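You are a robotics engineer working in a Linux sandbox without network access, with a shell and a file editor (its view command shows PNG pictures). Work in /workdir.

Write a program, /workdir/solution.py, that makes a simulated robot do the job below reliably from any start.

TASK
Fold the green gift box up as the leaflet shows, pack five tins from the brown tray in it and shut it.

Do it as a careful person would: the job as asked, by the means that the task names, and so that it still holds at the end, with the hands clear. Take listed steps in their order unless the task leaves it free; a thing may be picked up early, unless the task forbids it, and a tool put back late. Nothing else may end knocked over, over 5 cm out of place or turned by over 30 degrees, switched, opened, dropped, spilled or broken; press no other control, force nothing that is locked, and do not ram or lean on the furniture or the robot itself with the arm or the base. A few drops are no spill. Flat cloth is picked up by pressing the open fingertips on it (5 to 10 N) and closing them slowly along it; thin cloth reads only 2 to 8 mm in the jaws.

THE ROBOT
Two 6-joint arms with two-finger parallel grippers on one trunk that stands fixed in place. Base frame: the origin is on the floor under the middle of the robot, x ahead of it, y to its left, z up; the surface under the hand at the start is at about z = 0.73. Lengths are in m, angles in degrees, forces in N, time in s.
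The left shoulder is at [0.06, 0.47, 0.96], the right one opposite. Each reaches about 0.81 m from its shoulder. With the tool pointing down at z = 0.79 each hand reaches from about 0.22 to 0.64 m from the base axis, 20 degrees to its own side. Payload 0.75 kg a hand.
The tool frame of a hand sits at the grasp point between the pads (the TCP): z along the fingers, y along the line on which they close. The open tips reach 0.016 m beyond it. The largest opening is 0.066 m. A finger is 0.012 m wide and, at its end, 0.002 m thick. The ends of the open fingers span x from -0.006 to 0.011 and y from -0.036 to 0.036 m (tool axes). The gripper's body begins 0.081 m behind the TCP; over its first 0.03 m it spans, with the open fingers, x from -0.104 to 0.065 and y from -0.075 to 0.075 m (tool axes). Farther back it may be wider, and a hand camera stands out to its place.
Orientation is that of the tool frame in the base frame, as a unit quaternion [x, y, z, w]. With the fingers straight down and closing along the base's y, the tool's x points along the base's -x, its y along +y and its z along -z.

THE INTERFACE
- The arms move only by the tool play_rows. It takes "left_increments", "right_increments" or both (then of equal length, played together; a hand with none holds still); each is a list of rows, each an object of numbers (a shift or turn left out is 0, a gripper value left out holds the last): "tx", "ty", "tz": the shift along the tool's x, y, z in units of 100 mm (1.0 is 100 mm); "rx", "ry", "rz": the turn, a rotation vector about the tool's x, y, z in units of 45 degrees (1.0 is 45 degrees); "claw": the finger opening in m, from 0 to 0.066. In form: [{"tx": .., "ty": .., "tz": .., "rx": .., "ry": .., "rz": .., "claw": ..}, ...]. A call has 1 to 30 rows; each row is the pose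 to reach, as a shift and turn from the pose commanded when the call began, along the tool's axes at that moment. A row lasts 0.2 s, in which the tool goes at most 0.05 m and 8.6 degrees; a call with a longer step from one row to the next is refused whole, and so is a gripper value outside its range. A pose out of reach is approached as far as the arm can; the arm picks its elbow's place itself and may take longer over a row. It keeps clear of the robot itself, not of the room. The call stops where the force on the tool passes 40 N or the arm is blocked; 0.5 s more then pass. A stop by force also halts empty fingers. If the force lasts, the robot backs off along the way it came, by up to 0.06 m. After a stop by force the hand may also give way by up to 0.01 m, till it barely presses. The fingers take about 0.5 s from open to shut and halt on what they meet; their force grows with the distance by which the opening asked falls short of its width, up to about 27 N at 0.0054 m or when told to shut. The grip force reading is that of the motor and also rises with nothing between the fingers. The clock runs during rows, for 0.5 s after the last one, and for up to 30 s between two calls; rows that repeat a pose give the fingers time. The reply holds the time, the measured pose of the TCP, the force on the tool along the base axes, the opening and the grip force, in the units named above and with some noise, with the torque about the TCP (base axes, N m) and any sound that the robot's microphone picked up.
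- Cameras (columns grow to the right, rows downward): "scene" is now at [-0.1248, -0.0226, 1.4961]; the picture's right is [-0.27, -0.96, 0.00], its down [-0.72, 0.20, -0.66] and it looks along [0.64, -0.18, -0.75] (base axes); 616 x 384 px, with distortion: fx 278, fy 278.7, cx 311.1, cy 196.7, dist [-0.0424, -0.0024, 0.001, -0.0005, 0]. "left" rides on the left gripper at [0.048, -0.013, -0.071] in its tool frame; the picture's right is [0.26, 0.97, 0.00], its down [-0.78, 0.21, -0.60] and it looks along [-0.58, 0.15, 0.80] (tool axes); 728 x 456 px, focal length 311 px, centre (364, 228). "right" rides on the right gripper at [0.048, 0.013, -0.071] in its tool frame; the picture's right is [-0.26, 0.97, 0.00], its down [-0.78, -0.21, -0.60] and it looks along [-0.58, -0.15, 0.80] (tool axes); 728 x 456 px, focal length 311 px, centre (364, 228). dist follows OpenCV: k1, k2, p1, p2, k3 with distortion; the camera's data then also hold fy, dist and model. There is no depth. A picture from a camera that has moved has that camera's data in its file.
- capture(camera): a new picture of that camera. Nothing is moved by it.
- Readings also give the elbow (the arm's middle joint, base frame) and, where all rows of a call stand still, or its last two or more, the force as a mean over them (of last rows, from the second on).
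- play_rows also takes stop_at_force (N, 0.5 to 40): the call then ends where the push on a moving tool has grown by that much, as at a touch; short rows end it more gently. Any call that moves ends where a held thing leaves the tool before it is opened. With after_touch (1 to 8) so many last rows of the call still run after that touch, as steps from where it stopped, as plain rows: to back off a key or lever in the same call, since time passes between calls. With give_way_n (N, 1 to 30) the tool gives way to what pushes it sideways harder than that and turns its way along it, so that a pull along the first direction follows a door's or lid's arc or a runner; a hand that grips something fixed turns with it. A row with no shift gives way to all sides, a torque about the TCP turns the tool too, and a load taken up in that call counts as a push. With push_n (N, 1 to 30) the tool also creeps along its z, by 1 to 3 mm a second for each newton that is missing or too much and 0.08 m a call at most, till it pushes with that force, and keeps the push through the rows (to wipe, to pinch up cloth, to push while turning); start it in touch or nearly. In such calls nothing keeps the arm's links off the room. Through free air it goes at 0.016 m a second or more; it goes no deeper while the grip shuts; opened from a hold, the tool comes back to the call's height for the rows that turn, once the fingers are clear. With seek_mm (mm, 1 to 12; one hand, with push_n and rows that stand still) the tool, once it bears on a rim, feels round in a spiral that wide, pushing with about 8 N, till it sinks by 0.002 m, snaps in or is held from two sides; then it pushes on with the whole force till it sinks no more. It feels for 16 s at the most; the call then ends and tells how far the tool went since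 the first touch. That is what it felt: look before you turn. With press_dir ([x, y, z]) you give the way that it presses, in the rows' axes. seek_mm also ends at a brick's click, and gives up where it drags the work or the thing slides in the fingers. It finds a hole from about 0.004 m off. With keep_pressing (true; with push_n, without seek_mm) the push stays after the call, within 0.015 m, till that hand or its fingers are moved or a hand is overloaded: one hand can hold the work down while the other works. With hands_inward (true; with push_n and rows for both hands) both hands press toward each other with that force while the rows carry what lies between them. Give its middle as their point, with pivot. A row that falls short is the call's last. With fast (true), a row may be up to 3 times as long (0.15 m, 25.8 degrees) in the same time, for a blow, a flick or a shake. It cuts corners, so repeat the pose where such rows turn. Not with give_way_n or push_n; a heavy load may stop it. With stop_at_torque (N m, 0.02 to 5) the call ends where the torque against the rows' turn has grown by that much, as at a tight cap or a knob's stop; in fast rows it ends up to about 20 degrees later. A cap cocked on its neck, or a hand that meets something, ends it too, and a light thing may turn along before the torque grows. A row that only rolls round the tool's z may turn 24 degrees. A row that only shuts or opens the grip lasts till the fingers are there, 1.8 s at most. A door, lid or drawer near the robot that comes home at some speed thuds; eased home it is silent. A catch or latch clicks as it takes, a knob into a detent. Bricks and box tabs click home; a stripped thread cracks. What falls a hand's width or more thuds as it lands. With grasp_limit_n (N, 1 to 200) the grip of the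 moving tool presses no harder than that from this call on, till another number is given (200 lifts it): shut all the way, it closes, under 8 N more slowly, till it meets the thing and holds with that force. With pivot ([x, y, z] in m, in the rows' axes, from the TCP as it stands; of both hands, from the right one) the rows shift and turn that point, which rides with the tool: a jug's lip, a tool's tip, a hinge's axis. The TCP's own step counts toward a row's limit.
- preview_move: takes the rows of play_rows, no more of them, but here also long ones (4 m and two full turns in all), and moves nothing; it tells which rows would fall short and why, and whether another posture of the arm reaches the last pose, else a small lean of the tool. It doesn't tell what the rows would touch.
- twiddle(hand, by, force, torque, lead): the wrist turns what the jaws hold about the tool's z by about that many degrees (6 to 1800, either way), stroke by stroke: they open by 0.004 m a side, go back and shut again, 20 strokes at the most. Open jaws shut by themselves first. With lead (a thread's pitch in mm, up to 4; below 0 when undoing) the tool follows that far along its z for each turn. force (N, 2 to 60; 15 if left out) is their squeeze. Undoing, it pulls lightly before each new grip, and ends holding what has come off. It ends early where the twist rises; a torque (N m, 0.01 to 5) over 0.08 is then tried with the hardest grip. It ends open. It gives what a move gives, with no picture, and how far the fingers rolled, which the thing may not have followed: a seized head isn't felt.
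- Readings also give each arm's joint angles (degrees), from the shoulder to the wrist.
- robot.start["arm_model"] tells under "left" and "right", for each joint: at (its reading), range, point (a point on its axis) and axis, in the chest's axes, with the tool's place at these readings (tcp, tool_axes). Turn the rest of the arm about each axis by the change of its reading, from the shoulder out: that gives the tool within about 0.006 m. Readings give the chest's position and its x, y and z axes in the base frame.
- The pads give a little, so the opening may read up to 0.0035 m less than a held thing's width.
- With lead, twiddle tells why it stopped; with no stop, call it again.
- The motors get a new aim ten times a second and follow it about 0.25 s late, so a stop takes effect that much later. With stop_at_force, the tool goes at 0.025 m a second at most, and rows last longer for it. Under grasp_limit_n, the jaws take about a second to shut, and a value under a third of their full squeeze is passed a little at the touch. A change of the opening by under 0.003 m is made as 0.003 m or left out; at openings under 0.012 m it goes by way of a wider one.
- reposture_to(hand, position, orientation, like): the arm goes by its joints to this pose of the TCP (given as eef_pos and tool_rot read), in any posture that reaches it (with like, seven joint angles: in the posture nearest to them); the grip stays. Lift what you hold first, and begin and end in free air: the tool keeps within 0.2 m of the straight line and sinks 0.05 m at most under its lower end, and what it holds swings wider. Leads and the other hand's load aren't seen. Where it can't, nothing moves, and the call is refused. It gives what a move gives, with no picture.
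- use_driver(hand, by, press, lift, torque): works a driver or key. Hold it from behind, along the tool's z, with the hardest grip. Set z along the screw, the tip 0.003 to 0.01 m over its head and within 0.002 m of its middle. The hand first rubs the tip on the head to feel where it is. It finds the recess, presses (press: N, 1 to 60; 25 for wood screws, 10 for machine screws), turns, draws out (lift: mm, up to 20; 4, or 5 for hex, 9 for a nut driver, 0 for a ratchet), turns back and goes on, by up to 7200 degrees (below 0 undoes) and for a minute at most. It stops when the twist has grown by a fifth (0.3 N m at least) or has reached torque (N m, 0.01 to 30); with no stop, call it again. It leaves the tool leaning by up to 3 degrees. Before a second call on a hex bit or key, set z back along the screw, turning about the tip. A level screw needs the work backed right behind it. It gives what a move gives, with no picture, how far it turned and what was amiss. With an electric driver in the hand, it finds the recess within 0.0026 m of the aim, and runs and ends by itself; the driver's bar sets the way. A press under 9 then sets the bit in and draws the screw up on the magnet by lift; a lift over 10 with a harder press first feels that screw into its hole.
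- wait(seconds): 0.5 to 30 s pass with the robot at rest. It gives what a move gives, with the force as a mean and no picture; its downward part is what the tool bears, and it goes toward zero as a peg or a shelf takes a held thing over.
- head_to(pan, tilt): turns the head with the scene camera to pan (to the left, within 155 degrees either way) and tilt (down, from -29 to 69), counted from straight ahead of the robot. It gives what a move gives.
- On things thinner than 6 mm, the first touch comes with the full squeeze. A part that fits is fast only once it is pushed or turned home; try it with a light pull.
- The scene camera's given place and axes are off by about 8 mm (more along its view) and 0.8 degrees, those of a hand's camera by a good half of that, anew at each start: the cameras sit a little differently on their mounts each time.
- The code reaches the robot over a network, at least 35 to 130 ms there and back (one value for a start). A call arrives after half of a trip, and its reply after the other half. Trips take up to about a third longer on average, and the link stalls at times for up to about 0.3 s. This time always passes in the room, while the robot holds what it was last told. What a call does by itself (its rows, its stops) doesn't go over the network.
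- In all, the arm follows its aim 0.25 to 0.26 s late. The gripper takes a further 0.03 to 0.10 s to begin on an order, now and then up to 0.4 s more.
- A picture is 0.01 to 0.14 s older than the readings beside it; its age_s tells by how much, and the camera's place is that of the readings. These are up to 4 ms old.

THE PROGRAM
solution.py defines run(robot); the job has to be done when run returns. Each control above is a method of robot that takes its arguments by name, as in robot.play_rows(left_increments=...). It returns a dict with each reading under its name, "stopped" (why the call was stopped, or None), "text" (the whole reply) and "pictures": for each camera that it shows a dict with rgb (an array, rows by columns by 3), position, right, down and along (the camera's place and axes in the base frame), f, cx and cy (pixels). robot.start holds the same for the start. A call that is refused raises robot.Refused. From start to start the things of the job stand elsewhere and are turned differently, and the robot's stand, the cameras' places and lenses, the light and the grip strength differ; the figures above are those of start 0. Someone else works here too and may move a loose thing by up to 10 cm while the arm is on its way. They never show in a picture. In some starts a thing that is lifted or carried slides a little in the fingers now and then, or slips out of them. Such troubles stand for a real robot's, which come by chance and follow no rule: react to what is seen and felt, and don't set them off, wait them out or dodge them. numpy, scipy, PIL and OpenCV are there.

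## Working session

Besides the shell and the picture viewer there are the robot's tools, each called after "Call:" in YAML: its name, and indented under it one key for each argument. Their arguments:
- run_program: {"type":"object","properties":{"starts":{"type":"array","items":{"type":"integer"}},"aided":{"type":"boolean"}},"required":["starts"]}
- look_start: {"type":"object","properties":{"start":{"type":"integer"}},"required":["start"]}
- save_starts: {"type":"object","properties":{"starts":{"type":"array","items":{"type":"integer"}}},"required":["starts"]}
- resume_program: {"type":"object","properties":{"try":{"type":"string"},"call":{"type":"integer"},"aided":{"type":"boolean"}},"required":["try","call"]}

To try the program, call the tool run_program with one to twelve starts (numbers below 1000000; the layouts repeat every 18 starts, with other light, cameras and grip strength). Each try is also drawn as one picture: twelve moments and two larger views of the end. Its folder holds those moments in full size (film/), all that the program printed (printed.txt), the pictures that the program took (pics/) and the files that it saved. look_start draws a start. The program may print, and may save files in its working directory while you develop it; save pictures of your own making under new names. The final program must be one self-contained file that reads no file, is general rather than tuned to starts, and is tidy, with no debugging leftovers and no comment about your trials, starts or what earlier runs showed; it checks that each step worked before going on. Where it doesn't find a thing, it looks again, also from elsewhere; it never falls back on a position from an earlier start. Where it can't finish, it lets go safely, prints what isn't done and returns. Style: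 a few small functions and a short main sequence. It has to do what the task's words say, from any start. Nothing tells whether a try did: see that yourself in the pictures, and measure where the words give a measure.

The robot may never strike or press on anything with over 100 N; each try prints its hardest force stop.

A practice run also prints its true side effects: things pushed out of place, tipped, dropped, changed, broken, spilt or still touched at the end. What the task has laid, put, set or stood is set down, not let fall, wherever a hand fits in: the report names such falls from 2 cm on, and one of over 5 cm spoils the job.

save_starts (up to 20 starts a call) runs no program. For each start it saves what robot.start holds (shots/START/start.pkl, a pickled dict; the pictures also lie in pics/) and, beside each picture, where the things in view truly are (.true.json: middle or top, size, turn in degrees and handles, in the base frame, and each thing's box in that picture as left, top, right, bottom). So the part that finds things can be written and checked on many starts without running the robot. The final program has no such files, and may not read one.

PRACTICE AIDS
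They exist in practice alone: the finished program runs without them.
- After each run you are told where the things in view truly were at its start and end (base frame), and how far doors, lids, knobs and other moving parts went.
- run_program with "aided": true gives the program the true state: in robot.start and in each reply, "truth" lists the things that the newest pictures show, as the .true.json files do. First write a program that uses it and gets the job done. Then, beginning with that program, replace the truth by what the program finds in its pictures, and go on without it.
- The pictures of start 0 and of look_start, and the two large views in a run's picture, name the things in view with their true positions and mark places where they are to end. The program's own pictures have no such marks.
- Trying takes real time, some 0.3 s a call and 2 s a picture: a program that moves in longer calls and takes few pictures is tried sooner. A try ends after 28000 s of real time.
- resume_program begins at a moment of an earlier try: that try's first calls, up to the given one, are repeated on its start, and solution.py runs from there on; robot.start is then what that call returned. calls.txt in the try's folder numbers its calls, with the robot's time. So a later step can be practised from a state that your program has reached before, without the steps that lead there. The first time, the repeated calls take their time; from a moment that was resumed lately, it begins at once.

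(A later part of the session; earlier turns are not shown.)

Call:
run_program:
  starts: [252,253,254,255,256,257,258,259,260,261,262,263]

```text
start 252: the program ran to its end; ended at 1347 s after 705 calls; force stops 1, the hardest at 40 N; side effects: none; picture: runs/078_start252/film.png
truly, at the start (base frame, m): green gift box middle [0.358, 0.21, 0.731], turned -11.0 degrees; tin middle [0.418, -0.11, 0.749], turned 70.0 degrees; green gift box inside top [0.358, 0.212, 0.733], turned -11.0 degrees; tin middle [0.46, -0.168, 0.749], turned 45.0 degrees; tin middle [0.346, -0.117, 0.749], turned 120.0 degrees; tin middle [0.388, -0.175, 0.749], turned 95.0 degrees; tin middle [0.316, -0.182, 0.749], turned 145.0 degrees; green gift box front wall middle [0.335, 0.095, 0.731], turned to -0.0 degrees (shut 90.0, open 0.0); green gift box wall top middle [0.329, 0.068, 0.731], turned to -0.0 degrees (shut 90.0, open 0.0); green gift box inner wall middle [0.324, 0.04, 0.731], turned to 0.0 degrees (shut 90.0, open 0.0); green gift box left front ear middle [0.226, 0.117, 0.731], turned to -0.0 degrees (shut 90.0, open 0.0); brown tray middle [0.385, -0.144, 0.737], turned 95.0 degrees; green gift box right front ear middle [0.444, 0.073, 0.731], turned to -0.0 degrees (shut 90.0, open 0.0); green gift box left side middle [0.249, 0.232, 0.731], turned to 0.0 degrees (shut 90.0, open 0.0); green gift box right side middle [0.468, 0.188, 0.731], turned to 0.0 degrees (shut 90.0, open 0.0); gift box leaflet middle [0.621, 0.148, 0.863], turned -93.0 degrees
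truly, at the end (base frame, m): tin middle [0.387, 0.126, 0.745], turned -163.0 degrees; tin middle [0.452, 0.043, 0.745], turned 33.0 degrees; tin middle [0.39, 0.04, 0.745], turned 83.0 degrees; tin middle [0.416, 0.086, 0.745], turned 133.0 degrees; yellow t-shirt middle [0.533, 0.785, 0.741], its own corners (two of the hem, then the upper outer ends) [[0.643, 0.813, 0.743], [0.642, 0.737, 0.738], [0.563, 0.719, 0.739], [0.563, 0.848, 0.741]], the middle of its top edge [0.645, 0.79, 0.739], 28% lying open
truly, parts that move: green gift box front wall turns from 90 (shut) to 0 (open) degrees: -0 at the start, -1.3 to 90.6 on the way, 89.4 at the end; green gift box wall top turns from 90 (shut) to 0 (open) degrees: -0 at the start, -1.5 to 90.6 on the way, 89 at the end; green gift box inner wall turns from 90 (shut) to 0 (open) degrees: 0 at the start, 0 to 129.2 on the way, 90.2 at the end; green gift box left front ear turns from 90 (shut) to 0 (open) degrees: -0 at the start, -1.8 to 139.7 on the way, 89.6 at the end; green gift box right front ear turns from 90 (shut) to 0 (open) degrees: -0 at the start, -1.5 to 139.9 on the way, 89.6 at the end; green gift box left side turns from 90 (shut) to 0 (open) degrees: 0 at the start, 0 to 135.7 on the way, 89.6 at the end; green gift box right side turns from 90 (shut) to 0 (open) degrees: 0 at the start, 0 to 135.5 on the way, 89.6 at the end; green gift box lid flap turns from 90 (shut) to 0 (open) degrees: 0 at the start, 0 to 136.1 on the way, 85.2 at the end
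The box is folded, packed and shut.

start 253: the program ran to its end; ended at 1369 s after 741 calls; force stops 1, the hardest at 40 N; side effects: none; picture: runs/078_start253/film.png
truly, at the start (base frame, m): green gift box middle [0.382, 0.29, 0.731], turned -17.0 degrees; tin middle [0.446, -0.112, 0.749], turned -122.0 degrees; green gift box inside top [0.383, 0.292, 0.733], turned -17.0 degrees; tin middle [0.383, -0.146, 0.749], turned -147.0 degrees; tin middle [0.508, -0.149, 0.749], turned -72.0 degrees; tin middle [0.385, -0.074, 0.749], turned -172.0 degrees; tin middle [0.444, -0.183, 0.749], turned -97.0 degrees; green gift box inner wall middle [0.332, 0.125, 0.731], turned to 0.0 degrees (shut 90.0, open 0.0); green gift box wall top middle [0.34, 0.151, 0.731], turned to -0.0 degrees (shut 90.0, open 0.0); green gift box front wall middle [0.348, 0.179, 0.731], turned to -0.0 degrees (shut 90.0, open 0.0); green gift box left front ear middle [0.241, 0.21, 0.731], turned to -0.0 degrees (shut 90.0, open 0.0); green gift box right front ear middle [0.455, 0.146, 0.731], turned to -0.0 degrees (shut 90.0, open 0.0); brown tray middle [0.43, -0.138, 0.737], turned -122.0 degrees; green gift box left side middle [0.275, 0.323, 0.731], turned to 0.0 degrees (shut 90.0, open 0.0); green gift box right side middle [0.489, 0.258, 0.731], turned to 0.0 degrees (shut 90.0, open 0.0); green gift box back wall middle [0.416, 0.402, 0.731], turned to -0.0 degrees (shut 90.0, open 0.0)
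truly, at the end (base frame, m): tin middle [0.453, 0.136, 0.745], turned -100.0 degrees; tin middle [0.394, 0.152, 0.745], turned -156.0 degrees; tin middle [0.413, 0.104, 0.745], turned 165.0 degrees; tin middle [0.431, 0.055, 0.745], turned -90.0 degrees; tin middle [0.37, 0.072, 0.745], turned -114.0 degrees; yellow t-shirt middle [0.583, 0.785, 0.741], its own corners (two of the hem, then the upper outer ends) [[0.693, 0.813, 0.743], [0.692, 0.737, 0.738], [0.613, 0.719, 0.739], [0.612, 0.848, 0.741]], the middle of its top edge [0.695, 0.79, 0.739], 28% lying open
truly, parts that move: green gift box inner wall turns from 90 (shut) to 0 (open) degrees: 0 at the start, 0 to 122 on the way, 88.8 at the end; green gift box wall top turns from 90 (shut) to 0 (open) degrees: -0 at the start, -1.6 to 92.5 on the way, 90.4 at the end; green gift box front wall turns from 90 (shut) to 0 (open) degrees: -0 at the start, -1.5 to 91.1 on the way, 89.4 at the end; green gift box left front ear turns from 90 (shut) to 0 (open) degrees: -0 at the start, -0 to 139.5 on the way, 89.6 at the end; green gift box right front ear turns from 90 (shut) to 0 (open) degrees: -0 at the start, -1.5 to 139.9 on the way, 89.6 at the end; green gift box left side turns from 90 (shut) to 0 (open) degrees: 0 at the start, 0 to 133.6 on the way, 89.6 at the end; green gift box right side turns from 90 (shut) to 0 (open) degrees: 0 at the start, 0 to 135.5 on the way, 89.6 at the end; green gift box back wall turns from 90 (shut) to 0 (open) degrees: -0 at the start, -1.1 to 90.5 on the way, 87.6 at the end
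The box is folded, packed and shut.

start 254: the program ran to its end; ended at 1418 s after 743 calls; force stops 0; side effects: none; picture: runs/078_start254/film.png
truly, at the start (base frame, m): green gift box middle [0.305, 0.266, 0.731], turned 18.0 degrees; tin middle [0.3, -0.11, 0.749], turned 88.0 degrees; green gift box inside top [0.304, 0.267, 0.733], turned 18.0 degrees; tin middle [0.367, -0.215, 0.749], turned 13.0 degrees; tin middle [0.364, -0.143, 0.749], turned 38.0 degrees; tin middle [0.239, -0.148, 0.749], turned 113.0 degrees; tin middle [0.303, -0.182, 0.749], turned 63.0 degrees; brown tray middle [0.317, -0.154, 0.737], turned 63.0 degrees; green gift box inner wall middle [0.358, 0.101, 0.731], turned to 0.0 degrees (shut 90.0, open 0.0); green gift box wall top middle [0.35, 0.128, 0.731], turned to -0.0 degrees (shut 90.0, open 0.0); green gift box front wall middle [0.341, 0.155, 0.731], turned to -0.0 degrees (shut 90.0, open 0.0); green gift box left front ear middle [0.235, 0.119, 0.731], turned to -0.0 degrees (shut 90.0, open 0.0); green gift box right front ear middle [0.447, 0.188, 0.731], turned to -0.0 degrees (shut 90.0, open 0.0); green gift box left side middle [0.199, 0.231, 0.731], turned to 0.0 degrees (shut 90.0, open 0.0); green gift box right side middle [0.411, 0.3, 0.731], turned to 0.0 degrees (shut 90.0, open 0.0); gift box leaflet middle [0.668, 0.25, 0.863], turned -98.0 degrees
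truly, at the end (base frame, m): green gift box middle [0.411, 0.074, 0.731], turned 1.0 degrees; tin middle [0.441, 0.119, 0.745], turned 84.0 degrees; green gift box inside top [0.411, 0.076, 0.733], turned 1.0 degrees; tin middle [0.377, 0.11, 0.745], turned 110.0 degrees; tin middle [0.411, 0.076, 0.745], turned 34.0 degrees; tin middle [0.44, 0.034, 0.745], turned 39.0 degrees; tin middle [0.378, 0.029, 0.745], turned -31.0 degrees; yellow t-shirt middle [0.533, 0.785, 0.741], its own corners (two of the hem, then the upper outer ends) [[0.643, 0.813, 0.743], [0.642, 0.737, 0.738], [0.563, 0.719, 0.739], [0.563, 0.848, 0.741]], the middle of its top edge [0.645, 0.79, 0.739], 28% lying open
truly, parts that move: green gift box inner wall turns from 90 (shut) to 0 (open) degrees: 0 at the start, 0 to 128.2 on the way, 92.8 at the end; green gift box wall top turns from 90 (shut) to 0 (open) degrees: -0 at the start, -1.3 to 88 on the way, 86.3 at the end; green gift box front wall turns from 90 (shut) to 0 (open) degrees: -0 at the start, -3.8 to 92.7 on the way, 89.4 at the end; green gift box left front ear turns from 90 (shut) to 0 (open) degrees: -0 at the start, -2.4 to 137.2 on the way, 89.6 at the end; green gift box right front ear turns from 90 (shut) to 0 (open) degrees: -0 at the start, -1.1 to 139.3 on the way, 89.6 at the end; green gift box left side turns from 90 (shut) to 0 (open) degrees: 0 at the start, 0 to 136.2 on the way, 89.5 at the end; green gift box right side turns from 90 (shut) to 0 (open) degrees: 0 at the start, 0 to 133.9 on the way, 89.5 at the end; green gift box right lid wing turns from 90 (shut) to 0 (open) degrees: 0 at the start, 0 to 156.6 on the way, 87.9 at the end
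The box is folded, packed and shut.

start 255: the program ran to its end; ended at 1367 s after 759 calls; force stops 0; side effects: none; picture: runs/078_start255/film.png
truly, at the start (base frame, m): green gift box middle [0.41, 0.059, 0.731], turned -3.0 degrees; tin middle [0.452, -0.301, 0.749], turned 127.0 degrees; green gift box inside top [0.41, 0.061, 0.733], turned -3.0 degrees; tin middle [0.509, -0.257, 0.749], turned 77.0 degrees; tin middle [0.395, -0.344, 0.749], turned 177.0 degrees; tin middle [0.443, -0.23, 0.749], turned 102.0 degrees; tin middle [0.386, -0.273, 0.749], turned 152.0 degrees; green gift box left front ear middle [0.292, -0.052, 0.731], turned to -0.0 degrees (shut 90.0, open 0.0); green gift box left side middle [0.299, 0.066, 0.731], turned to 0.0 degrees (shut 90.0, open 0.0); brown tray middle [0.433, -0.276, 0.737], turned 127.0 degrees; green gift box front wall middle [0.403, -0.058, 0.731], turned to -0.0 degrees (shut 90.0, open 0.0); green gift box wall top middle [0.401, -0.086, 0.731], turned to -0.0 degrees (shut 90.0, open 0.0); green gift box inner wall middle [0.4, -0.114, 0.731], turned to 0.0 degrees (shut 90.0, open 0.0); green gift box left back ear middle [0.306, 0.182, 0.731], turned to 0.0 degrees (shut 90.0, open 0.0); green gift box back wall middle [0.417, 0.175, 0.731], turned to -0.0 degrees (shut 90.0, open 0.0); green gift box right front ear middle [0.514, -0.065, 0.731], turned to -0.0 degrees (shut 90.0, open 0.0)
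truly, at the end (base frame, m): green gift box middle [0.372, 0.057, 0.731], turned -16.0 degrees; tin middle [0.421, 0.088, 0.745], turned 61.0 degrees; green gift box inside top [0.373, 0.059, 0.733], turned -16.0 degrees; tin middle [0.358, 0.106, 0.745], turned 126.0 degrees; tin middle [0.393, 0.002, 0.745], turned 118.0 degrees; tin middle [0.331, 0.023, 0.745], turned -179.0 degrees; yellow t-shirt middle [0.583, 0.635, 0.741], its own corners (two of the hem, then the upper outer ends) [[0.693, 0.663, 0.743], [0.692, 0.587, 0.738], [0.613, 0.569, 0.739], [0.613, 0.698, 0.741]], the middle of its top edge [0.695, 0.64, 0.739], 28% lying open; brown tray middle [0.433, -0.276, 0.737], turned 127.0 degrees
truly, parts that move: green gift box left front ear turns from 90 (shut) to 0 (open) degrees: -0 at the start, -1.9 to 139.1 on the way, 89.6 at the end; green gift box left side turns from 90 (shut) to 0 (open) degrees: 0 at the start, 0 to 135.9 on the way, 89.6 at the end; green gift box front wall turns from 90 (shut) to 0 (open) degrees: -0 at the start, -0.1 to 91.9 on the way, 89.4 at the end; green gift box wall top turns from 90 (shut) to 0 (open) degrees: -0 at the start, -1.2 to 94.7 on the way, 91.6 at the end; green gift box inner wall turns from 90 (shut) to 0 (open) degrees: 0 at the start, -0.1 to 122.7 on the way, 87.6 at the end; green gift box left back ear turns from 90 (shut) to 0 (open) degrees: 0 at the start, -2 to 139.9 on the way, 84.5 at the end; green gift box back wall turns from 90 (shut) to 0 (open) degrees: -0 at the start, -1.8 to 81.8 on the way, 32.2 at the end; green gift box right front ear turns from 90 (shut) to 0 (open) degrees: -0 at the start, -1 to 139.1 on the way, 89.6 at the end
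The box is folded, packed and shut.

start 256: the program ran to its end; ended at 1391 s after 714 calls; force stops 0; side effects: none; picture: runs/078_start256/film.png
truly, at the start (base frame, m): green gift box middle [0.402, 0.28, 0.731], turned 21.0 degrees; tin middle [0.353, -0.18, 0.749], turned -165.0 degrees; green gift box inside top [0.401, 0.282, 0.733], turned 21.0 degrees; tin middle [0.365, -0.109, 0.749], turned 145.0 degrees; tin middle [0.433, -0.084, 0.749], turned 120.0 degrees; tin middle [0.421, -0.155, 0.749], turned 170.0 degrees; tin middle [0.408, -0.226, 0.749], turned -140.0 degrees; green gift box left front ear middle [0.341, 0.13, 0.731], turned to -0.0 degrees (shut 90.0, open 0.0); brown tray middle [0.39, -0.15, 0.737], turned 170.0 degrees; green gift box left side middle [0.298, 0.239, 0.731], turned to 0.0 degrees (shut 90.0, open 0.0); green gift box front wall middle [0.444, 0.171, 0.731], turned to -0.0 degrees (shut 90.0, open 0.0); green gift box wall top middle [0.455, 0.145, 0.731], turned to -0.0 degrees (shut 90.0, open 0.0); green gift box inner wall middle [0.465, 0.119, 0.731], turned to 0.0 degrees (shut 90.0, open 0.0); green gift box left back ear middle [0.256, 0.348, 0.731], turned to 0.0 degrees (shut 90.0, open 0.0); green gift box right front ear middle [0.548, 0.211, 0.731], turned to -0.0 degrees (shut 90.0, open 0.0); green gift box right side middle [0.506, 0.321, 0.731], turned to 0.0 degrees (shut 90.0, open 0.0)
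truly, at the end (base frame, m): green gift box middle [0.311, 0.1, 0.731], turned -14.0 degrees; tin middle [0.353, 0.141, 0.745], turned -165.0 degrees; green gift box inside top [0.311, 0.102, 0.733], turned -14.0 degrees; tin middle [0.293, 0.146, 0.745], turned 115.0 degrees; tin middle [0.312, 0.1, 0.745], turned 141.0 degrees; tin middle [0.329, 0.05, 0.745], turned 150.0 degrees; tin middle [0.271, 0.065, 0.745], turned 179.0 degrees
truly, parts that move: green gift box left front ear turns from 90 (shut) to 0 (open) degrees: -0 at the start, -0.5 to 139.6 on the way, 89.6 at the end; green gift box left side turns from 90 (shut) to 0 (open) degrees: 0 at the start, 0 to 134.5 on the way, 89.5 at the end; green gift box front wall turns from 90 (shut) to 0 (open) degrees: -0 at the start, -1.3 to 91.3 on the way, 89.4 at the end; green gift box wall top turns from 90 (shut) to 0 (open) degrees: -0 at the start, -1.4 to 92.5 on the way, 90.8 at the end; green gift box inner wall turns from 90 (shut) to 0 (open) degrees: 0 at the start, 0 to 124.5 on the way, 88.4 at the end; green gift box left back ear turns from 90 (shut) to 0 (open) degrees: 0 at the start, -0.3 to 139.4 on the way, 84.3 at the end; green gift box right front ear turns from 90 (shut) to 0 (open) degrees: -0 at the start, -1.7 to 139.8 on the way, 89.6 at the end; green gift box right side turns from 90 (shut) to 0 (open) degrees: 0 at the start, 0 to 135.6 on the way, 89.5 at the end
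The box is folded, packed and shut.

start 257: the program ran to its end; ended at 1452 s after 783 calls; force stops 1, the hardest at 40 N; side effects: none; picture: runs/078_start257/film.png
truly, at the start (base frame, m): green gift box middle [0.356, 0.345, 0.731], turned 27.0 degrees; tin middle [0.418, 0.015, 0.749], turned 20.0 degrees; green gift box inside top [0.355, 0.346, 0.733], turned 27.0 degrees; tin middle [0.382, -0.047, 0.749], turned -30.0 degrees; tin middle [0.418, -0.109, 0.749], turned -55.0 degrees; tin middle [0.346, -0.11, 0.749], turned -80.0 degrees; tin middle [0.454, -0.047, 0.749], turned -5.0 degrees; brown tray middle [0.409, -0.063, 0.737], turned -30.0 degrees; green gift box left front ear middle [0.309, 0.19, 0.731], turned to -0.0 degrees (shut 90.0, open 0.0); green gift box front wall middle [0.408, 0.24, 0.731], turned to -0.0 degrees (shut 90.0, open 0.0); green gift box left side middle [0.256, 0.295, 0.731], turned to 0.0 degrees (shut 90.0, open 0.0); green gift box wall top middle [0.421, 0.215, 0.731], turned to -0.0 degrees (shut 90.0, open 0.0); green gift box inner wall middle [0.433, 0.19, 0.731], turned to 0.0 degrees (shut 90.0, open 0.0); green gift box right front ear middle [0.508, 0.289, 0.731], turned to -0.0 degrees (shut 90.0, open 0.0); green gift box right side middle [0.456, 0.395, 0.731], turned to 0.0 degrees (shut 90.0, open 0.0); green gift box back wall middle [0.304, 0.449, 0.731], turned to -0.0 degrees (shut 90.0, open 0.0)
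truly, at the end (base frame, m): tin middle [0.338, 0.15, 0.745], turned 69.0 degrees; tin middle [0.337, 0.098, 0.745], turned -107.0 degrees; tin middle [0.285, 0.129, 0.745], turned -148.0 degrees
truly, parts that move: green gift box left front ear turns from 90 (shut) to 0 (open) degrees: -0 at the start, -1.2 to 139.8 on the way, 89.6 at the end; green gift box front wall turns from 90 (shut) to 0 (open) degrees: -0 at the start, -0.9 to 90.7 on the way, 89.4 at the end; green gift box left side turns from 90 (shut) to 0 (open) degrees: 0 at the start, 0 to 135.1 on the way, 89.5 at the end; green gift box wall top turns from 90 (shut) to 0 (open) degrees: -0 at the start, -1.6 to 90.7 on the way, 89 at the end; green gift box inner wall turns from 90 (shut) to 0 (open) degrees: 0 at the start, 0 to 122.4 on the way, 90.1 at the end; green gift box right front ear turns from 90 (shut) to 0 (open) degrees: -0 at the start, -0.8 to 139.7 on the way, 89.6 at the end; green gift box right side turns from 90 (shut) to 0 (open) degrees: 0 at the start, 0 to 134.7 on the way, 89.5 at the end; green gift box back wall turns from 90 (shut) to 0 (open) degrees: -0 at the start, -1.6 to 88.7 on the way, 88.7 at the end
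The box is folded, packed and shut.

start 258: the program ran to its end; ended at 1358 s after 763 calls; force stops 0; side effects: none; picture: runs/078_start258/film.png
truly, at the start (base frame, m): green gift box middle [0.412, 0.057, 0.731], turned 32.0 degrees; tin middle [0.395, -0.256, 0.749], turned 43.0 degrees; green gift box inside top [0.412, 0.059, 0.733], turned 32.0 degrees; tin middle [0.356, -0.196, 0.749], turned 68.0 degrees; tin middle [0.324, -0.26, 0.749], turned 93.0 degrees; tin middle [0.252, -0.264, 0.749], turned 143.0 degrees; tin middle [0.284, -0.2, 0.749], turned 118.0 degrees; green gift box back wall middle [0.35, 0.156, 0.731], turned to -0.0 degrees (shut 90.0, open 0.0); green gift box right side middle [0.507, 0.116, 0.731], turned to 0.0 degrees (shut 90.0, open 0.0); green gift box left side middle [0.318, -0.002, 0.731], turned to 0.0 degrees (shut 90.0, open 0.0); green gift box front wall middle [0.474, -0.042, 0.731], turned to -0.0 degrees (shut 90.0, open 0.0); green gift box wall top middle [0.489, -0.066, 0.731], turned to -0.0 degrees (shut 90.0, open 0.0); green gift box right back ear middle [0.445, 0.215, 0.731], turned to 0.0 degrees (shut 90.0, open 0.0); green gift box left back ear middle [0.256, 0.097, 0.731], turned to 0.0 degrees (shut 90.0, open 0.0); green gift box right front ear middle [0.569, 0.017, 0.731], turned to -0.0 degrees (shut 90.0, open 0.0); green gift box left front ear middle [0.38, -0.102, 0.731], turned to -0.0 degrees (shut 90.0, open 0.0)
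truly, at the end (base frame, m): green gift box middle [0.395, 0.048, 0.731], turned 2.0 degrees; tin middle [0.423, 0.095, 0.745], turned 51.0 degrees; green gift box inside top [0.395, 0.049, 0.733], turned 2.0 degrees; tin middle [0.362, 0.088, 0.745], turned 86.0 degrees; tin middle [0.394, 0.049, 0.745], turned 26.0 degrees; tin middle [0.427, 0.007, 0.745], turned 46.0 degrees; tin middle [0.364, 0.005, 0.745], turned 67.0 degrees; yellow t-shirt middle [0.583, 0.635, 0.741], its own corners (two of the hem, then the upper outer ends) [[0.693, 0.663, 0.743], [0.692, 0.587, 0.738], [0.613, 0.569, 0.739], [0.613, 0.698, 0.741]], the middle of its top edge [0.695, 0.64, 0.739], 28% lying open
truly, parts that move: green gift box back wall turns from 90 (shut) to 0 (open) degrees: -0 at the start, -1.8 to 33.1 on the way, 32.9 at the end; green gift box right side turns from 90 (shut) to 0 (open) degrees: 0 at the start, 0 to 134.2 on the way, 89.6 at the end; green gift box left side turns from 90 (shut) to 0 (open) degrees: 0 at the start, 0 to 135.3 on the way, 89.6 at the end; green gift box front wall turns from 90 (shut) to 0 (open) degrees: -0 at the start, -0.6 to 92.7 on the way, 89.4 at the end; green gift box wall top turns from 90 (shut) to 0 (open) degrees: -0 at the start, -1.5 to 86.6 on the way, 86.4 at the end; green gift box right back ear turns from 90 (shut) to 0 (open) degrees: 0 at the start, -0.2 to 140.5 on the way, 89.5 at the end; green gift box left back ear turns from 90 (shut) to 0 (open) degrees: 0 at the start, -1.3 to 140.2 on the way, 83.9 at the end; green gift box right front ear turns from 90 (shut) to 0 (open) degrees: -0 at the start, -1.1 to 139.4 on the way, 89.6 at the end
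The box is folded, packed and shut.

start 259: the program ran to its end; ended at 1648 s after 900 calls; force stops 1, the hardest at 40 N; side effects: none; picture: runs/078_start259/film.png
truly, at the start (base frame, m): green gift box middle [0.421, 0.257, 0.731], turned -15.0 degrees; tin middle [0.37, -0.096, 0.749], turned 147.0 degrees; green gift box inside top [0.422, 0.259, 0.733], turned -15.0 degrees; tin middle [0.513, -0.078, 0.749], turned 47.0 degrees; tin middle [0.441, -0.087, 0.749], turned 97.0 degrees; tin middle [0.398, -0.03, 0.749], turned 122.0 degrees; tin middle [0.469, -0.021, 0.749], turned 72.0 degrees; brown tray middle [0.437, -0.056, 0.737], turned 97.0 degrees; green gift box front wall middle [0.391, 0.144, 0.731], turned to -0.0 degrees (shut 90.0, open 0.0); green gift box left front ear middle [0.284, 0.172, 0.731], turned to -0.0 degrees (shut 90.0, open 0.0); green gift box left side middle [0.313, 0.286, 0.731], turned to 0.0 degrees (shut 90.0, open 0.0); green gift box wall top middle [0.384, 0.117, 0.731], turned to -0.0 degrees (shut 90.0, open 0.0); green gift box inner wall middle [0.377, 0.09, 0.731], turned to 0.0 degrees (shut 90.0, open 0.0); green gift box right front ear middle [0.499, 0.115, 0.731], turned to -0.0 degrees (shut 90.0, open 0.0); green gift box right side middle [0.529, 0.228, 0.731], turned to 0.0 degrees (shut 90.0, open 0.0); green gift box back wall middle [0.451, 0.37, 0.731], turned to -0.0 degrees (shut 90.0, open 0.0)
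truly, at the end (base frame, m): tin middle [0.297, 0.062, 0.745], turned -42.0 degrees
truly, parts that move: green gift box front wall turns from 90 (shut) to 0 (open) degrees: -0 at the start, -1.2 to 92.8 on the way, 89.4 at the end; green gift box left front ear turns from 90 (shut) to 0 (open) degrees: -0 at the start, -0.1 to 139.6 on the way, 89.6 at the end; green gift box left side turns from 90 (shut) to 0 (open) degrees: 0 at the start, 0 to 133.6 on the way, 89.6 at the end; green gift box wall top turns from 90 (shut) to 0 (open) degrees: -0 at the start, -1.3 to 92.3 on the way, 90.6 at the end; green gift box inner wall turns from 90 (shut) to 0 (open) degrees: 0 at the start, 0 to 123.2 on the way, 88.6 at the end; green gift box right front ear turns from 90 (shut) to 0 (open) degrees: -0 at the start, -1.6 to 139.8 on the way, 89.6 at the end; green gift box right side turns from 90 (shut) to 0 (open) degrees: 0 at the start, 0 to 132.6 on the way, 89.6 at the end; green gift box back wall turns from 90 (shut) to 0 (open) degrees: -0 at the start, -0.9 to 88.6 on the way, 87.6 at the end
Setback: the right arm: stopped in row 1 (right hand): the force on the tool passed its limit at 40 N (the readings are from after the stop); the commanded pose is now the measured one
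The box is folded, packed and shut.

start 260: the program ran to its end; ended at 1290 s after 696 calls; force stops 0; side effects: none; picture: runs/078_start260/film.png
truly, at the start (base frame, m): green gift box middle [0.388, 0.13, 0.731], turned 12.0 degrees; tin middle [0.299, -0.215, 0.749], turned 33.0 degrees; green gift box inside top [0.388, 0.131, 0.733], turned 12.0 degrees; tin middle [0.279, -0.284, 0.749], turned -17.0 degrees; tin middle [0.258, -0.353, 0.749], turned -67.0 degrees; tin middle [0.328, -0.336, 0.749], turned -42.0 degrees; tin middle [0.348, -0.267, 0.749], turned 8.0 degrees; green gift box left front ear middle [0.304, -0.009, 0.731], turned to -0.0 degrees (shut 90.0, open 0.0); green gift box front wall middle [0.413, 0.015, 0.731], turned to -0.0 degrees (shut 90.0, open 0.0); green gift box wall top middle [0.419, -0.012, 0.731], turned to -0.0 degrees (shut 90.0, open 0.0); green gift box inner wall middle [0.425, -0.04, 0.731], turned to 0.0 degrees (shut 90.0, open 0.0); green gift box left side middle [0.279, 0.106, 0.731], turned to 0.0 degrees (shut 90.0, open 0.0); green gift box right front ear middle [0.522, 0.039, 0.731], turned to -0.0 degrees (shut 90.0, open 0.0); brown tray middle [0.308, -0.293, 0.737], turned -17.0 degrees; green gift box right side middle [0.497, 0.154, 0.731], turned to 0.0 degrees (shut 90.0, open 0.0); green gift box left back ear middle [0.254, 0.219, 0.731], turned to 0.0 degrees (shut 90.0, open 0.0)
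truly, at the end (base frame, m): green gift box middle [0.341, 0.064, 0.731], turned -6.0 degrees; tin middle [0.378, 0.103, 0.745], turned -9.0 degrees; green gift box inside top [0.342, 0.066, 0.733], turned -6.0 degrees; tin middle [0.314, 0.11, 0.745], turned -18.0 degrees; tin middle [0.341, 0.064, 0.745], turned -90.0 degrees; tin middle [0.368, 0.016, 0.745], turned -85.0 degrees; tin middle [0.309, 0.025, 0.745], turned -139.0 degrees; brown tray middle [0.308, -0.293, 0.737], turned -17.0 degrees; yellow t-shirt middle [0.583, 0.635, 0.741], its own corners (two of the hem, then the upper outer ends) [[0.693, 0.663, 0.743], [0.692, 0.587, 0.738], [0.613, 0.569, 0.739], [0.612, 0.698, 0.741]], the middle of its top edge [0.695, 0.64, 0.739], 28% lying open
truly, parts that move: green gift box left front ear turns from 90 (shut) to 0 (open) degrees: -0 at the start, -1.6 to 140 on the way, 89.6 at the end; green gift box front wall turns from 90 (shut) to 0 (open) degrees: -0 at the start, -0.6 to 90.7 on the way, 89.4 at the end; green gift box wall top turns from 90 (shut) to 0 (open) degrees: -0 at the start, -1.6 to 90.9 on the way, 89.2 at the end; green gift box inner wall turns from 90 (shut) to 0 (open) degrees: 0 at the start, 0 to 123 on the way, 89.9 at the end; green gift box left side turns from 90 (shut) to 0 (open) degrees: 0 at the start, 0 to 135.6 on the way, 89.6 at the end; green gift box right front ear turns from 90 (shut) to 0 (open) degrees: -0 at the start, -1.7 to 139.2 on the way, 89.6 at the end; green gift box right side turns from 90 (shut) to 0 (open) degrees: 0 at the start, 0 to 135.7 on the way, 89.6 at the end; green gift box left back ear turns from 90 (shut) to 0 (open) degrees: 0 at the start, -1.6 to 140.9 on the way, 84.7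 at the end
The box is folded, packed and shut.

start 261: the program ran to its end; ended at 473 s after 262 calls; force stops 0; side effects: none; picture: runs/078_start261/film.png
truly, at the start (base frame, m): green gift box middle [0.327, 0.263, 0.731], turned 4.0 degrees; tin middle [0.373, -0.025, 0.749], turned 28.0 degrees; green gift box inside top [0.327, 0.265, 0.733], turned 4.0 degrees; tin middle [0.345, -0.091, 0.749], turned -22.0 degrees; tin middle [0.417, -0.082, 0.749], turned 3.0 degrees; tin middle [0.389, -0.148, 0.749], turned -47.0 degrees; tin middle [0.318, -0.158, 0.749], turned -72.0 degrees; brown tray middle [0.374, -0.103, 0.737], turned -22.0 degrees; green gift box front wall middle [0.335, 0.147, 0.731], turned to -0.0 degrees (shut 90.0, open 0.0); green gift box wall top middle [0.337, 0.118, 0.731], turned to -0.0 degrees (shut 90.0, open 0.0); green gift box right side middle [0.439, 0.271, 0.731], turned to 0.0 degrees (shut 90.0, open 0.0); green gift box right front ear middle [0.446, 0.153, 0.731], turned to -0.0 degrees (shut 90.0, open 0.0); green gift box inner wall middle [0.339, 0.09, 0.731], turned to 0.0 degrees (shut 90.0, open 0.0); green gift box left side middle [0.216, 0.256, 0.731], turned to 0.0 degrees (shut 90.0, open 0.0); green gift box left front ear middle [0.224, 0.138, 0.731], turned to -0.0 degrees (shut 90.0, open 0.0); green gift box back wall middle [0.319, 0.38, 0.731], turned to -0.0 degrees (shut 90.0, open 0.0)
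truly, at the end (base frame, m): green gift box middle [0.407, 0.303, 0.732], turned -9.0 degrees; tin middle [0.373, -0.025, 0.749], turned 28.0 degrees; green gift box inside top [0.407, 0.305, 0.733], turned -9.0 degrees; tin middle [0.345, -0.091, 0.749], turned -22.0 degrees; tin middle [0.417, -0.082, 0.749], turned 3.0 degrees; tin middle [0.389, -0.148, 0.749], turned -47.0 degrees; tin middle [0.318, -0.158, 0.749], turned -72.0 degrees; green gift box left lid wing middle [0.342, 0.548, 0.732], turned to 0.6 degrees (shut 90.0, open 0.0); green gift box left back ear middle [0.357, 0.404, 0.761], turned to 83.0 degrees (shut 90.0, open 0.0); green gift box lid middle [0.442, 0.529, 0.731], turned to 0.0 degrees (shut 90.0, open 0.0); green gift box lid flap middle [0.459, 0.634, 0.732], turned to 0.0 degrees (shut 90.0, open 0.0); green gift box back wall middle [0.425, 0.418, 0.731], turned to -0.0 degrees (shut 90.0, open 0.0); green gift box left side middle [0.316, 0.317, 0.756], turned to 78.8 degrees (shut 90.0, open 0.0); green gift box right back ear middle [0.516, 0.404, 0.756], turned to -0.5 degrees (shut 90.0, open 0.0); green gift box right lid wing middle [0.543, 0.516, 0.732], turned to 0.7 degrees (shut 90.0, open 0.0); yellow t-shirt middle [0.533, 0.785, 0.741], its own corners (two of the hem, then the upper outer ends) [[0.643, 0.813, 0.743], [0.642, 0.737, 0.738], [0.563, 0.719, 0.739], [0.562, 0.848, 0.741]], the middle of its top edge [0.645, 0.79, 0.739], 28% lying open
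truly, parts that move: green gift box front wall turns from 90 (shut) to 0 (open) degrees: -0 at the start, -0.1 to 1 on the way, 0 at the end; green gift box wall top turns from 90 (shut) to 0 (open) degrees: -0 at the start, -0 to -0 on the way, -0 at the end; green gift box right side turns from 90 (shut) to 0 (open) degrees: 0 at the start, 0 to 133 on the way, 77 at the end; green gift box right front ear turns from 90 (shut) to 0 (open) degrees: -0 at the start, -0.5 to -0 on the way, -0.5 at the end; green gift box inner wall turns from 90 (shut) to 0 (open) degrees: 0 at the start, 0 to 0 on the way, 0 at the end; green gift box left side turns from 90 (shut) to 0 (open) degrees: 0 at the start, 0 to 132.3 on the way, 78.8 at the end; green gift box left front ear turns from 90 (shut) to 0 (open) degrees: -0 at the start, -0 to 0.9 on the way, 0.1 at the end; green gift box back wall turns from 90 (shut) to 0 (open) degrees: -0 at the start, -0.8 to 0.5 on the way, -0 at the end
Setback: the box does not look as it should
Setback: the box does not look as it should
Setback: the box does not look as it should
Setback: the box does not look as it should
Not done: turning the ears in, locking the front wall, raising the lid's wings, raising the lid's flap, raising the back wall, packing the tins, shutting the lid

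start 262: the program ran to its end; ended at 1483 s after 775 calls; force stops 0; side effects: none; picture: runs/078_start262/film.png
truly, at the start (base frame, m): green gift box middle [0.364, 0.171, 0.731], turned 5.0 degrees; tin middle [0.504, -0.222, 0.749], turned -66.0 degrees; green gift box inside top [0.364, 0.173, 0.733], turned 5.0 degrees; tin middle [0.375, -0.159, 0.749], turned -166.0 degrees; tin middle [0.38, -0.23, 0.749], turned -141.0 degrees; tin middle [0.444, -0.262, 0.749], turned -91.0 degrees; tin middle [0.44, -0.191, 0.749], turned -116.0 degrees; green gift box front wall middle [0.373, 0.055, 0.731], turned to -0.0 degrees (shut 90.0, open 0.0); green gift box left side middle [0.252, 0.162, 0.731], turned to 0.0 degrees (shut 90.0, open 0.0); green gift box wall top middle [0.375, 0.026, 0.731], turned to -0.0 degrees (shut 90.0, open 0.0); green gift box left front ear middle [0.262, 0.045, 0.731], turned to -0.0 degrees (shut 90.0, open 0.0); green gift box inner wall middle [0.377, -0.002, 0.731], turned to 0.0 degrees (shut 90.0, open 0.0); green gift box right side middle [0.475, 0.18, 0.731], turned to 0.0 degrees (shut 90.0, open 0.0); green gift box right front ear middle [0.484, 0.063, 0.731], turned to -0.0 degrees (shut 90.0, open 0.0); green gift box back wall middle [0.354, 0.287, 0.731], turned to -0.0 degrees (shut 90.0, open 0.0); brown tray middle [0.426, -0.218, 0.737], turned -116.0 degrees
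truly, at the end (base frame, m): green gift box middle [0.362, 0.064, 0.731], turned -6.0 degrees; green gift box inside top [0.362, 0.066, 0.733], turned -6.0 degrees; yellow t-shirt middle [0.583, 0.685, 0.741], its own corners (two of the hem, then the upper outer ends) [[0.693, 0.713, 0.743], [0.692, 0.637, 0.738], [0.613, 0.619, 0.739], [0.613, 0.748, 0.741]], the middle of its top edge [0.695, 0.69, 0.739], 28% lying open
truly, parts that move: green gift box front wall turns from 90 (shut) to 0 (open) degrees: -0 at the start, -1.7 to 90.6 on the way, 89.4 at the end; green gift box left side turns from 90 (shut) to 0 (open) degrees: 0 at the start, 0 to 135.2 on the way, 89.6 at the end; green gift box wall top turns from 90 (shut) to 0 (open) degrees: -0 at the start, -1.2 to 92.6 on the way, 90.8 at the end; green gift box left front ear turns from 90 (shut) to 0 (open) degrees: -0 at the start, -1.1 to 139.6 on the way, 89.6 at the end; green gift box inner wall turns from 90 (shut) to 0 (open) degrees: 0 at the start, 0 to 125.3 on the way, 88.4 at the end; green gift box right side turns from 90 (shut) to 0 (open) degrees: 0 at the start, 0 to 135.6 on the way, 89.6 at the end; green gift box right front ear turns from 90 (shut) to 0 (open) degrees: -0 at the start, -1.6 to 135.4 on the way, 89.6 at the end; green gift box back wall turns from 90 (shut) to 0 (open) degrees: -0 at the start, -1.1 to 90.5 on the way, 87.6 at the end
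The box is folded, packed and shut.

start 263: the program ran to its end; ended at 1311 s after 725 calls; force stops 0; side effects: none; picture: runs/078_start263/film.png
truly, at the start (base frame, m): green gift box middle [0.406, 0.291, 0.731], turned 0.0 degrees; tin middle [0.496, -0.095, 0.749], turned -104.0 degrees; green gift box inside top [0.406, 0.293, 0.733], turned 0.0 degrees; tin middle [0.426, -0.078, 0.749], turned -154.0 degrees; tin middle [0.446, -0.147, 0.749], turned -129.0 degrees; tin middle [0.516, -0.164, 0.749], turned -79.0 degrees; tin middle [0.566, -0.112, 0.749], turned -54.0 degrees; green gift box right side middle [0.517, 0.291, 0.731], turned to 0.0 degrees (shut 90.0, open 0.0); green gift box front wall middle [0.405, 0.174, 0.731], turned to -0.0 degrees (shut 90.0, open 0.0); green gift box right front ear middle [0.517, 0.173, 0.731], turned to -0.0 degrees (shut 90.0, open 0.0); green gift box wall top middle [0.405, 0.146, 0.731], turned to -0.0 degrees (shut 90.0, open 0.0); green gift box back wall middle [0.406, 0.408, 0.731], turned to -0.0 degrees (shut 90.0, open 0.0); green gift box left side middle [0.294, 0.292, 0.731], turned to 0.0 degrees (shut 90.0, open 0.0); green gift box right back ear middle [0.517, 0.407, 0.731], turned to 0.0 degrees (shut 90.0, open 0.0); green gift box inner wall middle [0.405, 0.118, 0.731], turned to 0.0 degrees (shut 90.0, open 0.0); green gift box left front ear middle [0.294, 0.174, 0.731], turned to -0.0 degrees (shut 90.0, open 0.0)
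truly, at the end (base frame, m): tin middle [0.453, 0.14, 0.745], turned -106.0 degrees; tin middle [0.396, 0.146, 0.745], turned -101.0 degrees; tin middle [0.418, 0.1, 0.745], turned -141.0 degrees; tin middle [0.442, 0.053, 0.745], turned -36.0 degrees; tin middle [0.382, 0.058, 0.745], turned -59.0 degrees
truly, parts that move: green gift box right side turns from 90 (shut) to 0 (open) degrees: 0 at the start, 0 to 133.6 on the way, 89.6 at the end; green gift box front wall turns from 90 (shut) to 0 (open) degrees: -0 at the start, -2.1 to 90.6 on the way, 89.4 at the end; green gift box right front ear turns from 90 (shut) to 0 (open) degrees: -0 at the start, -0.9 to 139 on the way, 89.6 at the end; green gift box wall top turns from 90 (shut) to 0 (open) degrees: -0 at the start, -1.6 to 90.4 on the way, 88.7 at the end; green gift box back wall turns from 90 (shut) to 0 (open) degrees: -0 at the start, -0.9 to 90.5 on the way, 88 at the end; green gift box left side turns from 90 (shut) to 0 (open) degrees: 0 at the start, 0 to 133.4 on the way, 89.6 at the end; green gift box right back ear turns from 90 (shut) to 0 (open) degrees: 0 at the start, -0.1 to 140.2 on the way, 83.9 at the end; green gift box inner wall turns from 90 (shut) to 0 (open) degrees: 0 at the start, 0 to 133.3 on the way, 90.4 at the end
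The box is folded, packed and shut.
```

```bash
cd /workdir && cp solution.py old/final_078.py && cp -r src old/src14 && cat tmp/ends.py && python3 tmp/ends.py 78; cat tmp/pm.py; ls runs/078_start261/pics | tail -30; tail -40 runs/078_start261/calls.txt | cut -c1-150
```

```text
import sys,glob,cv2,numpy as np
ims=[]
for d in sorted(glob.glob(f'/workdir/runs/{int(sys.argv[1]):03d}_*')):
    f=sorted(glob.glob(d+'/pics/*_right.png'),key=lambda f:int(f.split('/')[-1].split('_')[0]))[-1]
    im=np.ascontiguousarray(cv2.imread(f)[::-1,::-1]); im=cv2.resize(im,(364,228),interpolation=cv2.INTER_AREA)
    cv2.putText(im,d.split('start')[-1],(4,16),0,0.55,(0,255,255),2); ims.append(im)
ims+=[ims[0]*0]*(-len(ims)%4)
cv2.imwrite('/workdir/tmp/a.jpg',np.vstack([np.hstack(ims[i:i+4]) for i in range(0,len(ims),4)]))
import sys,glob,cv2,numpy as np
# pm.py cols scale run n0 n1 [cam]
ims=[]; r=sys.argv[3]
for f in sorted(glob.glob(f'/workdir/runs/{r}/pics/*.png')):
    n,c=f.split('/')[-1][:-4].split('_')
    if int(sys.argv[4])<=int(n)<=int(sys.argv[5]) and (len(sys.argv)<7 or c in sys.argv[6]):
        im=cv2.imread(f)
        if c!='scene': im=np.ascontiguousarray(im[::-1,::-1])
        else: im=im[110:260,220:460]
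        im=cv2.resize(im,(728,456)); cv2.putText(im,n+c,(5,40),0,1.4,(0,255,255),3); ims.append(im)
c,sc=int(sys.argv[1]),float(sys.argv[2])
ims=[cv2.resize(i,None,fx=sc,fy=sc,interpolation=cv2.INTER_AREA) for i in ims]; ims+=[ims[0]*0]*(-len(ims)%c)
cv2.imwrite('/workdir/tmp/a.jpg',np.vstack([np.hstack(ims[i:i+c]) for i in range(0,len(ims),c)]))
240_scene.json
240_scene.png
242_right.json
242_right.png
243_scene.json
243_scene.png
248_left.json
248_left.png
249_scene.json
249_scene.png
256_scene.json
256_scene.png
258_right.json
258_right.png
259_scene.json
259_scene.png
264_left.json
264_left.png
265_scene.json
265_scene.png
272_scene.json
272_scene.png
274_right.json
274_right.png
275_scene.json
275_scene.png
280_left.json
280_left.png
281_scene.json
281_scene.png
223 402.0 s capture
224 402.1 s capture
225 403.8 s play_rows
226 405.1 s play_rows
227 406.4 s play_rows
228 409.6 s play_rows
229 411.6 s play_rows
230 416.7 s play_rows
231 416.8 s capture
232 422.3 s play_rows
233 422.4 s capture
234 422.6 s capture
235 424.7 s play_rows
236 425.8 s play_rows
237 426.6 s play_rows
238 429.8 s play_rows
239 429.9 s capture
240 430.1 s capture
241 431.9 s play_rows
242 433.2 s play_rows
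243 434.4 s play_rows
244 437.6 s play_rows
245 439.6 s play_rows
246 444.6 s play_rows
247 444.8 s capture
248 450.4 s play_rows
249 450.5 s capture
250 450.6 s capture
251 452.7 s play_rows
252 453.7 s play_rows
253 454.5 s play_rows
254 457.8 s play_rows
255 457.9 s capture
256 458.0 s capture
257 459.7 s play_rows
258 460.9 s play_rows
259 462.1 s play_rows
260 465.3 s play_rows
261 467.3 s play_rows
262 472.8 s play_rows
```

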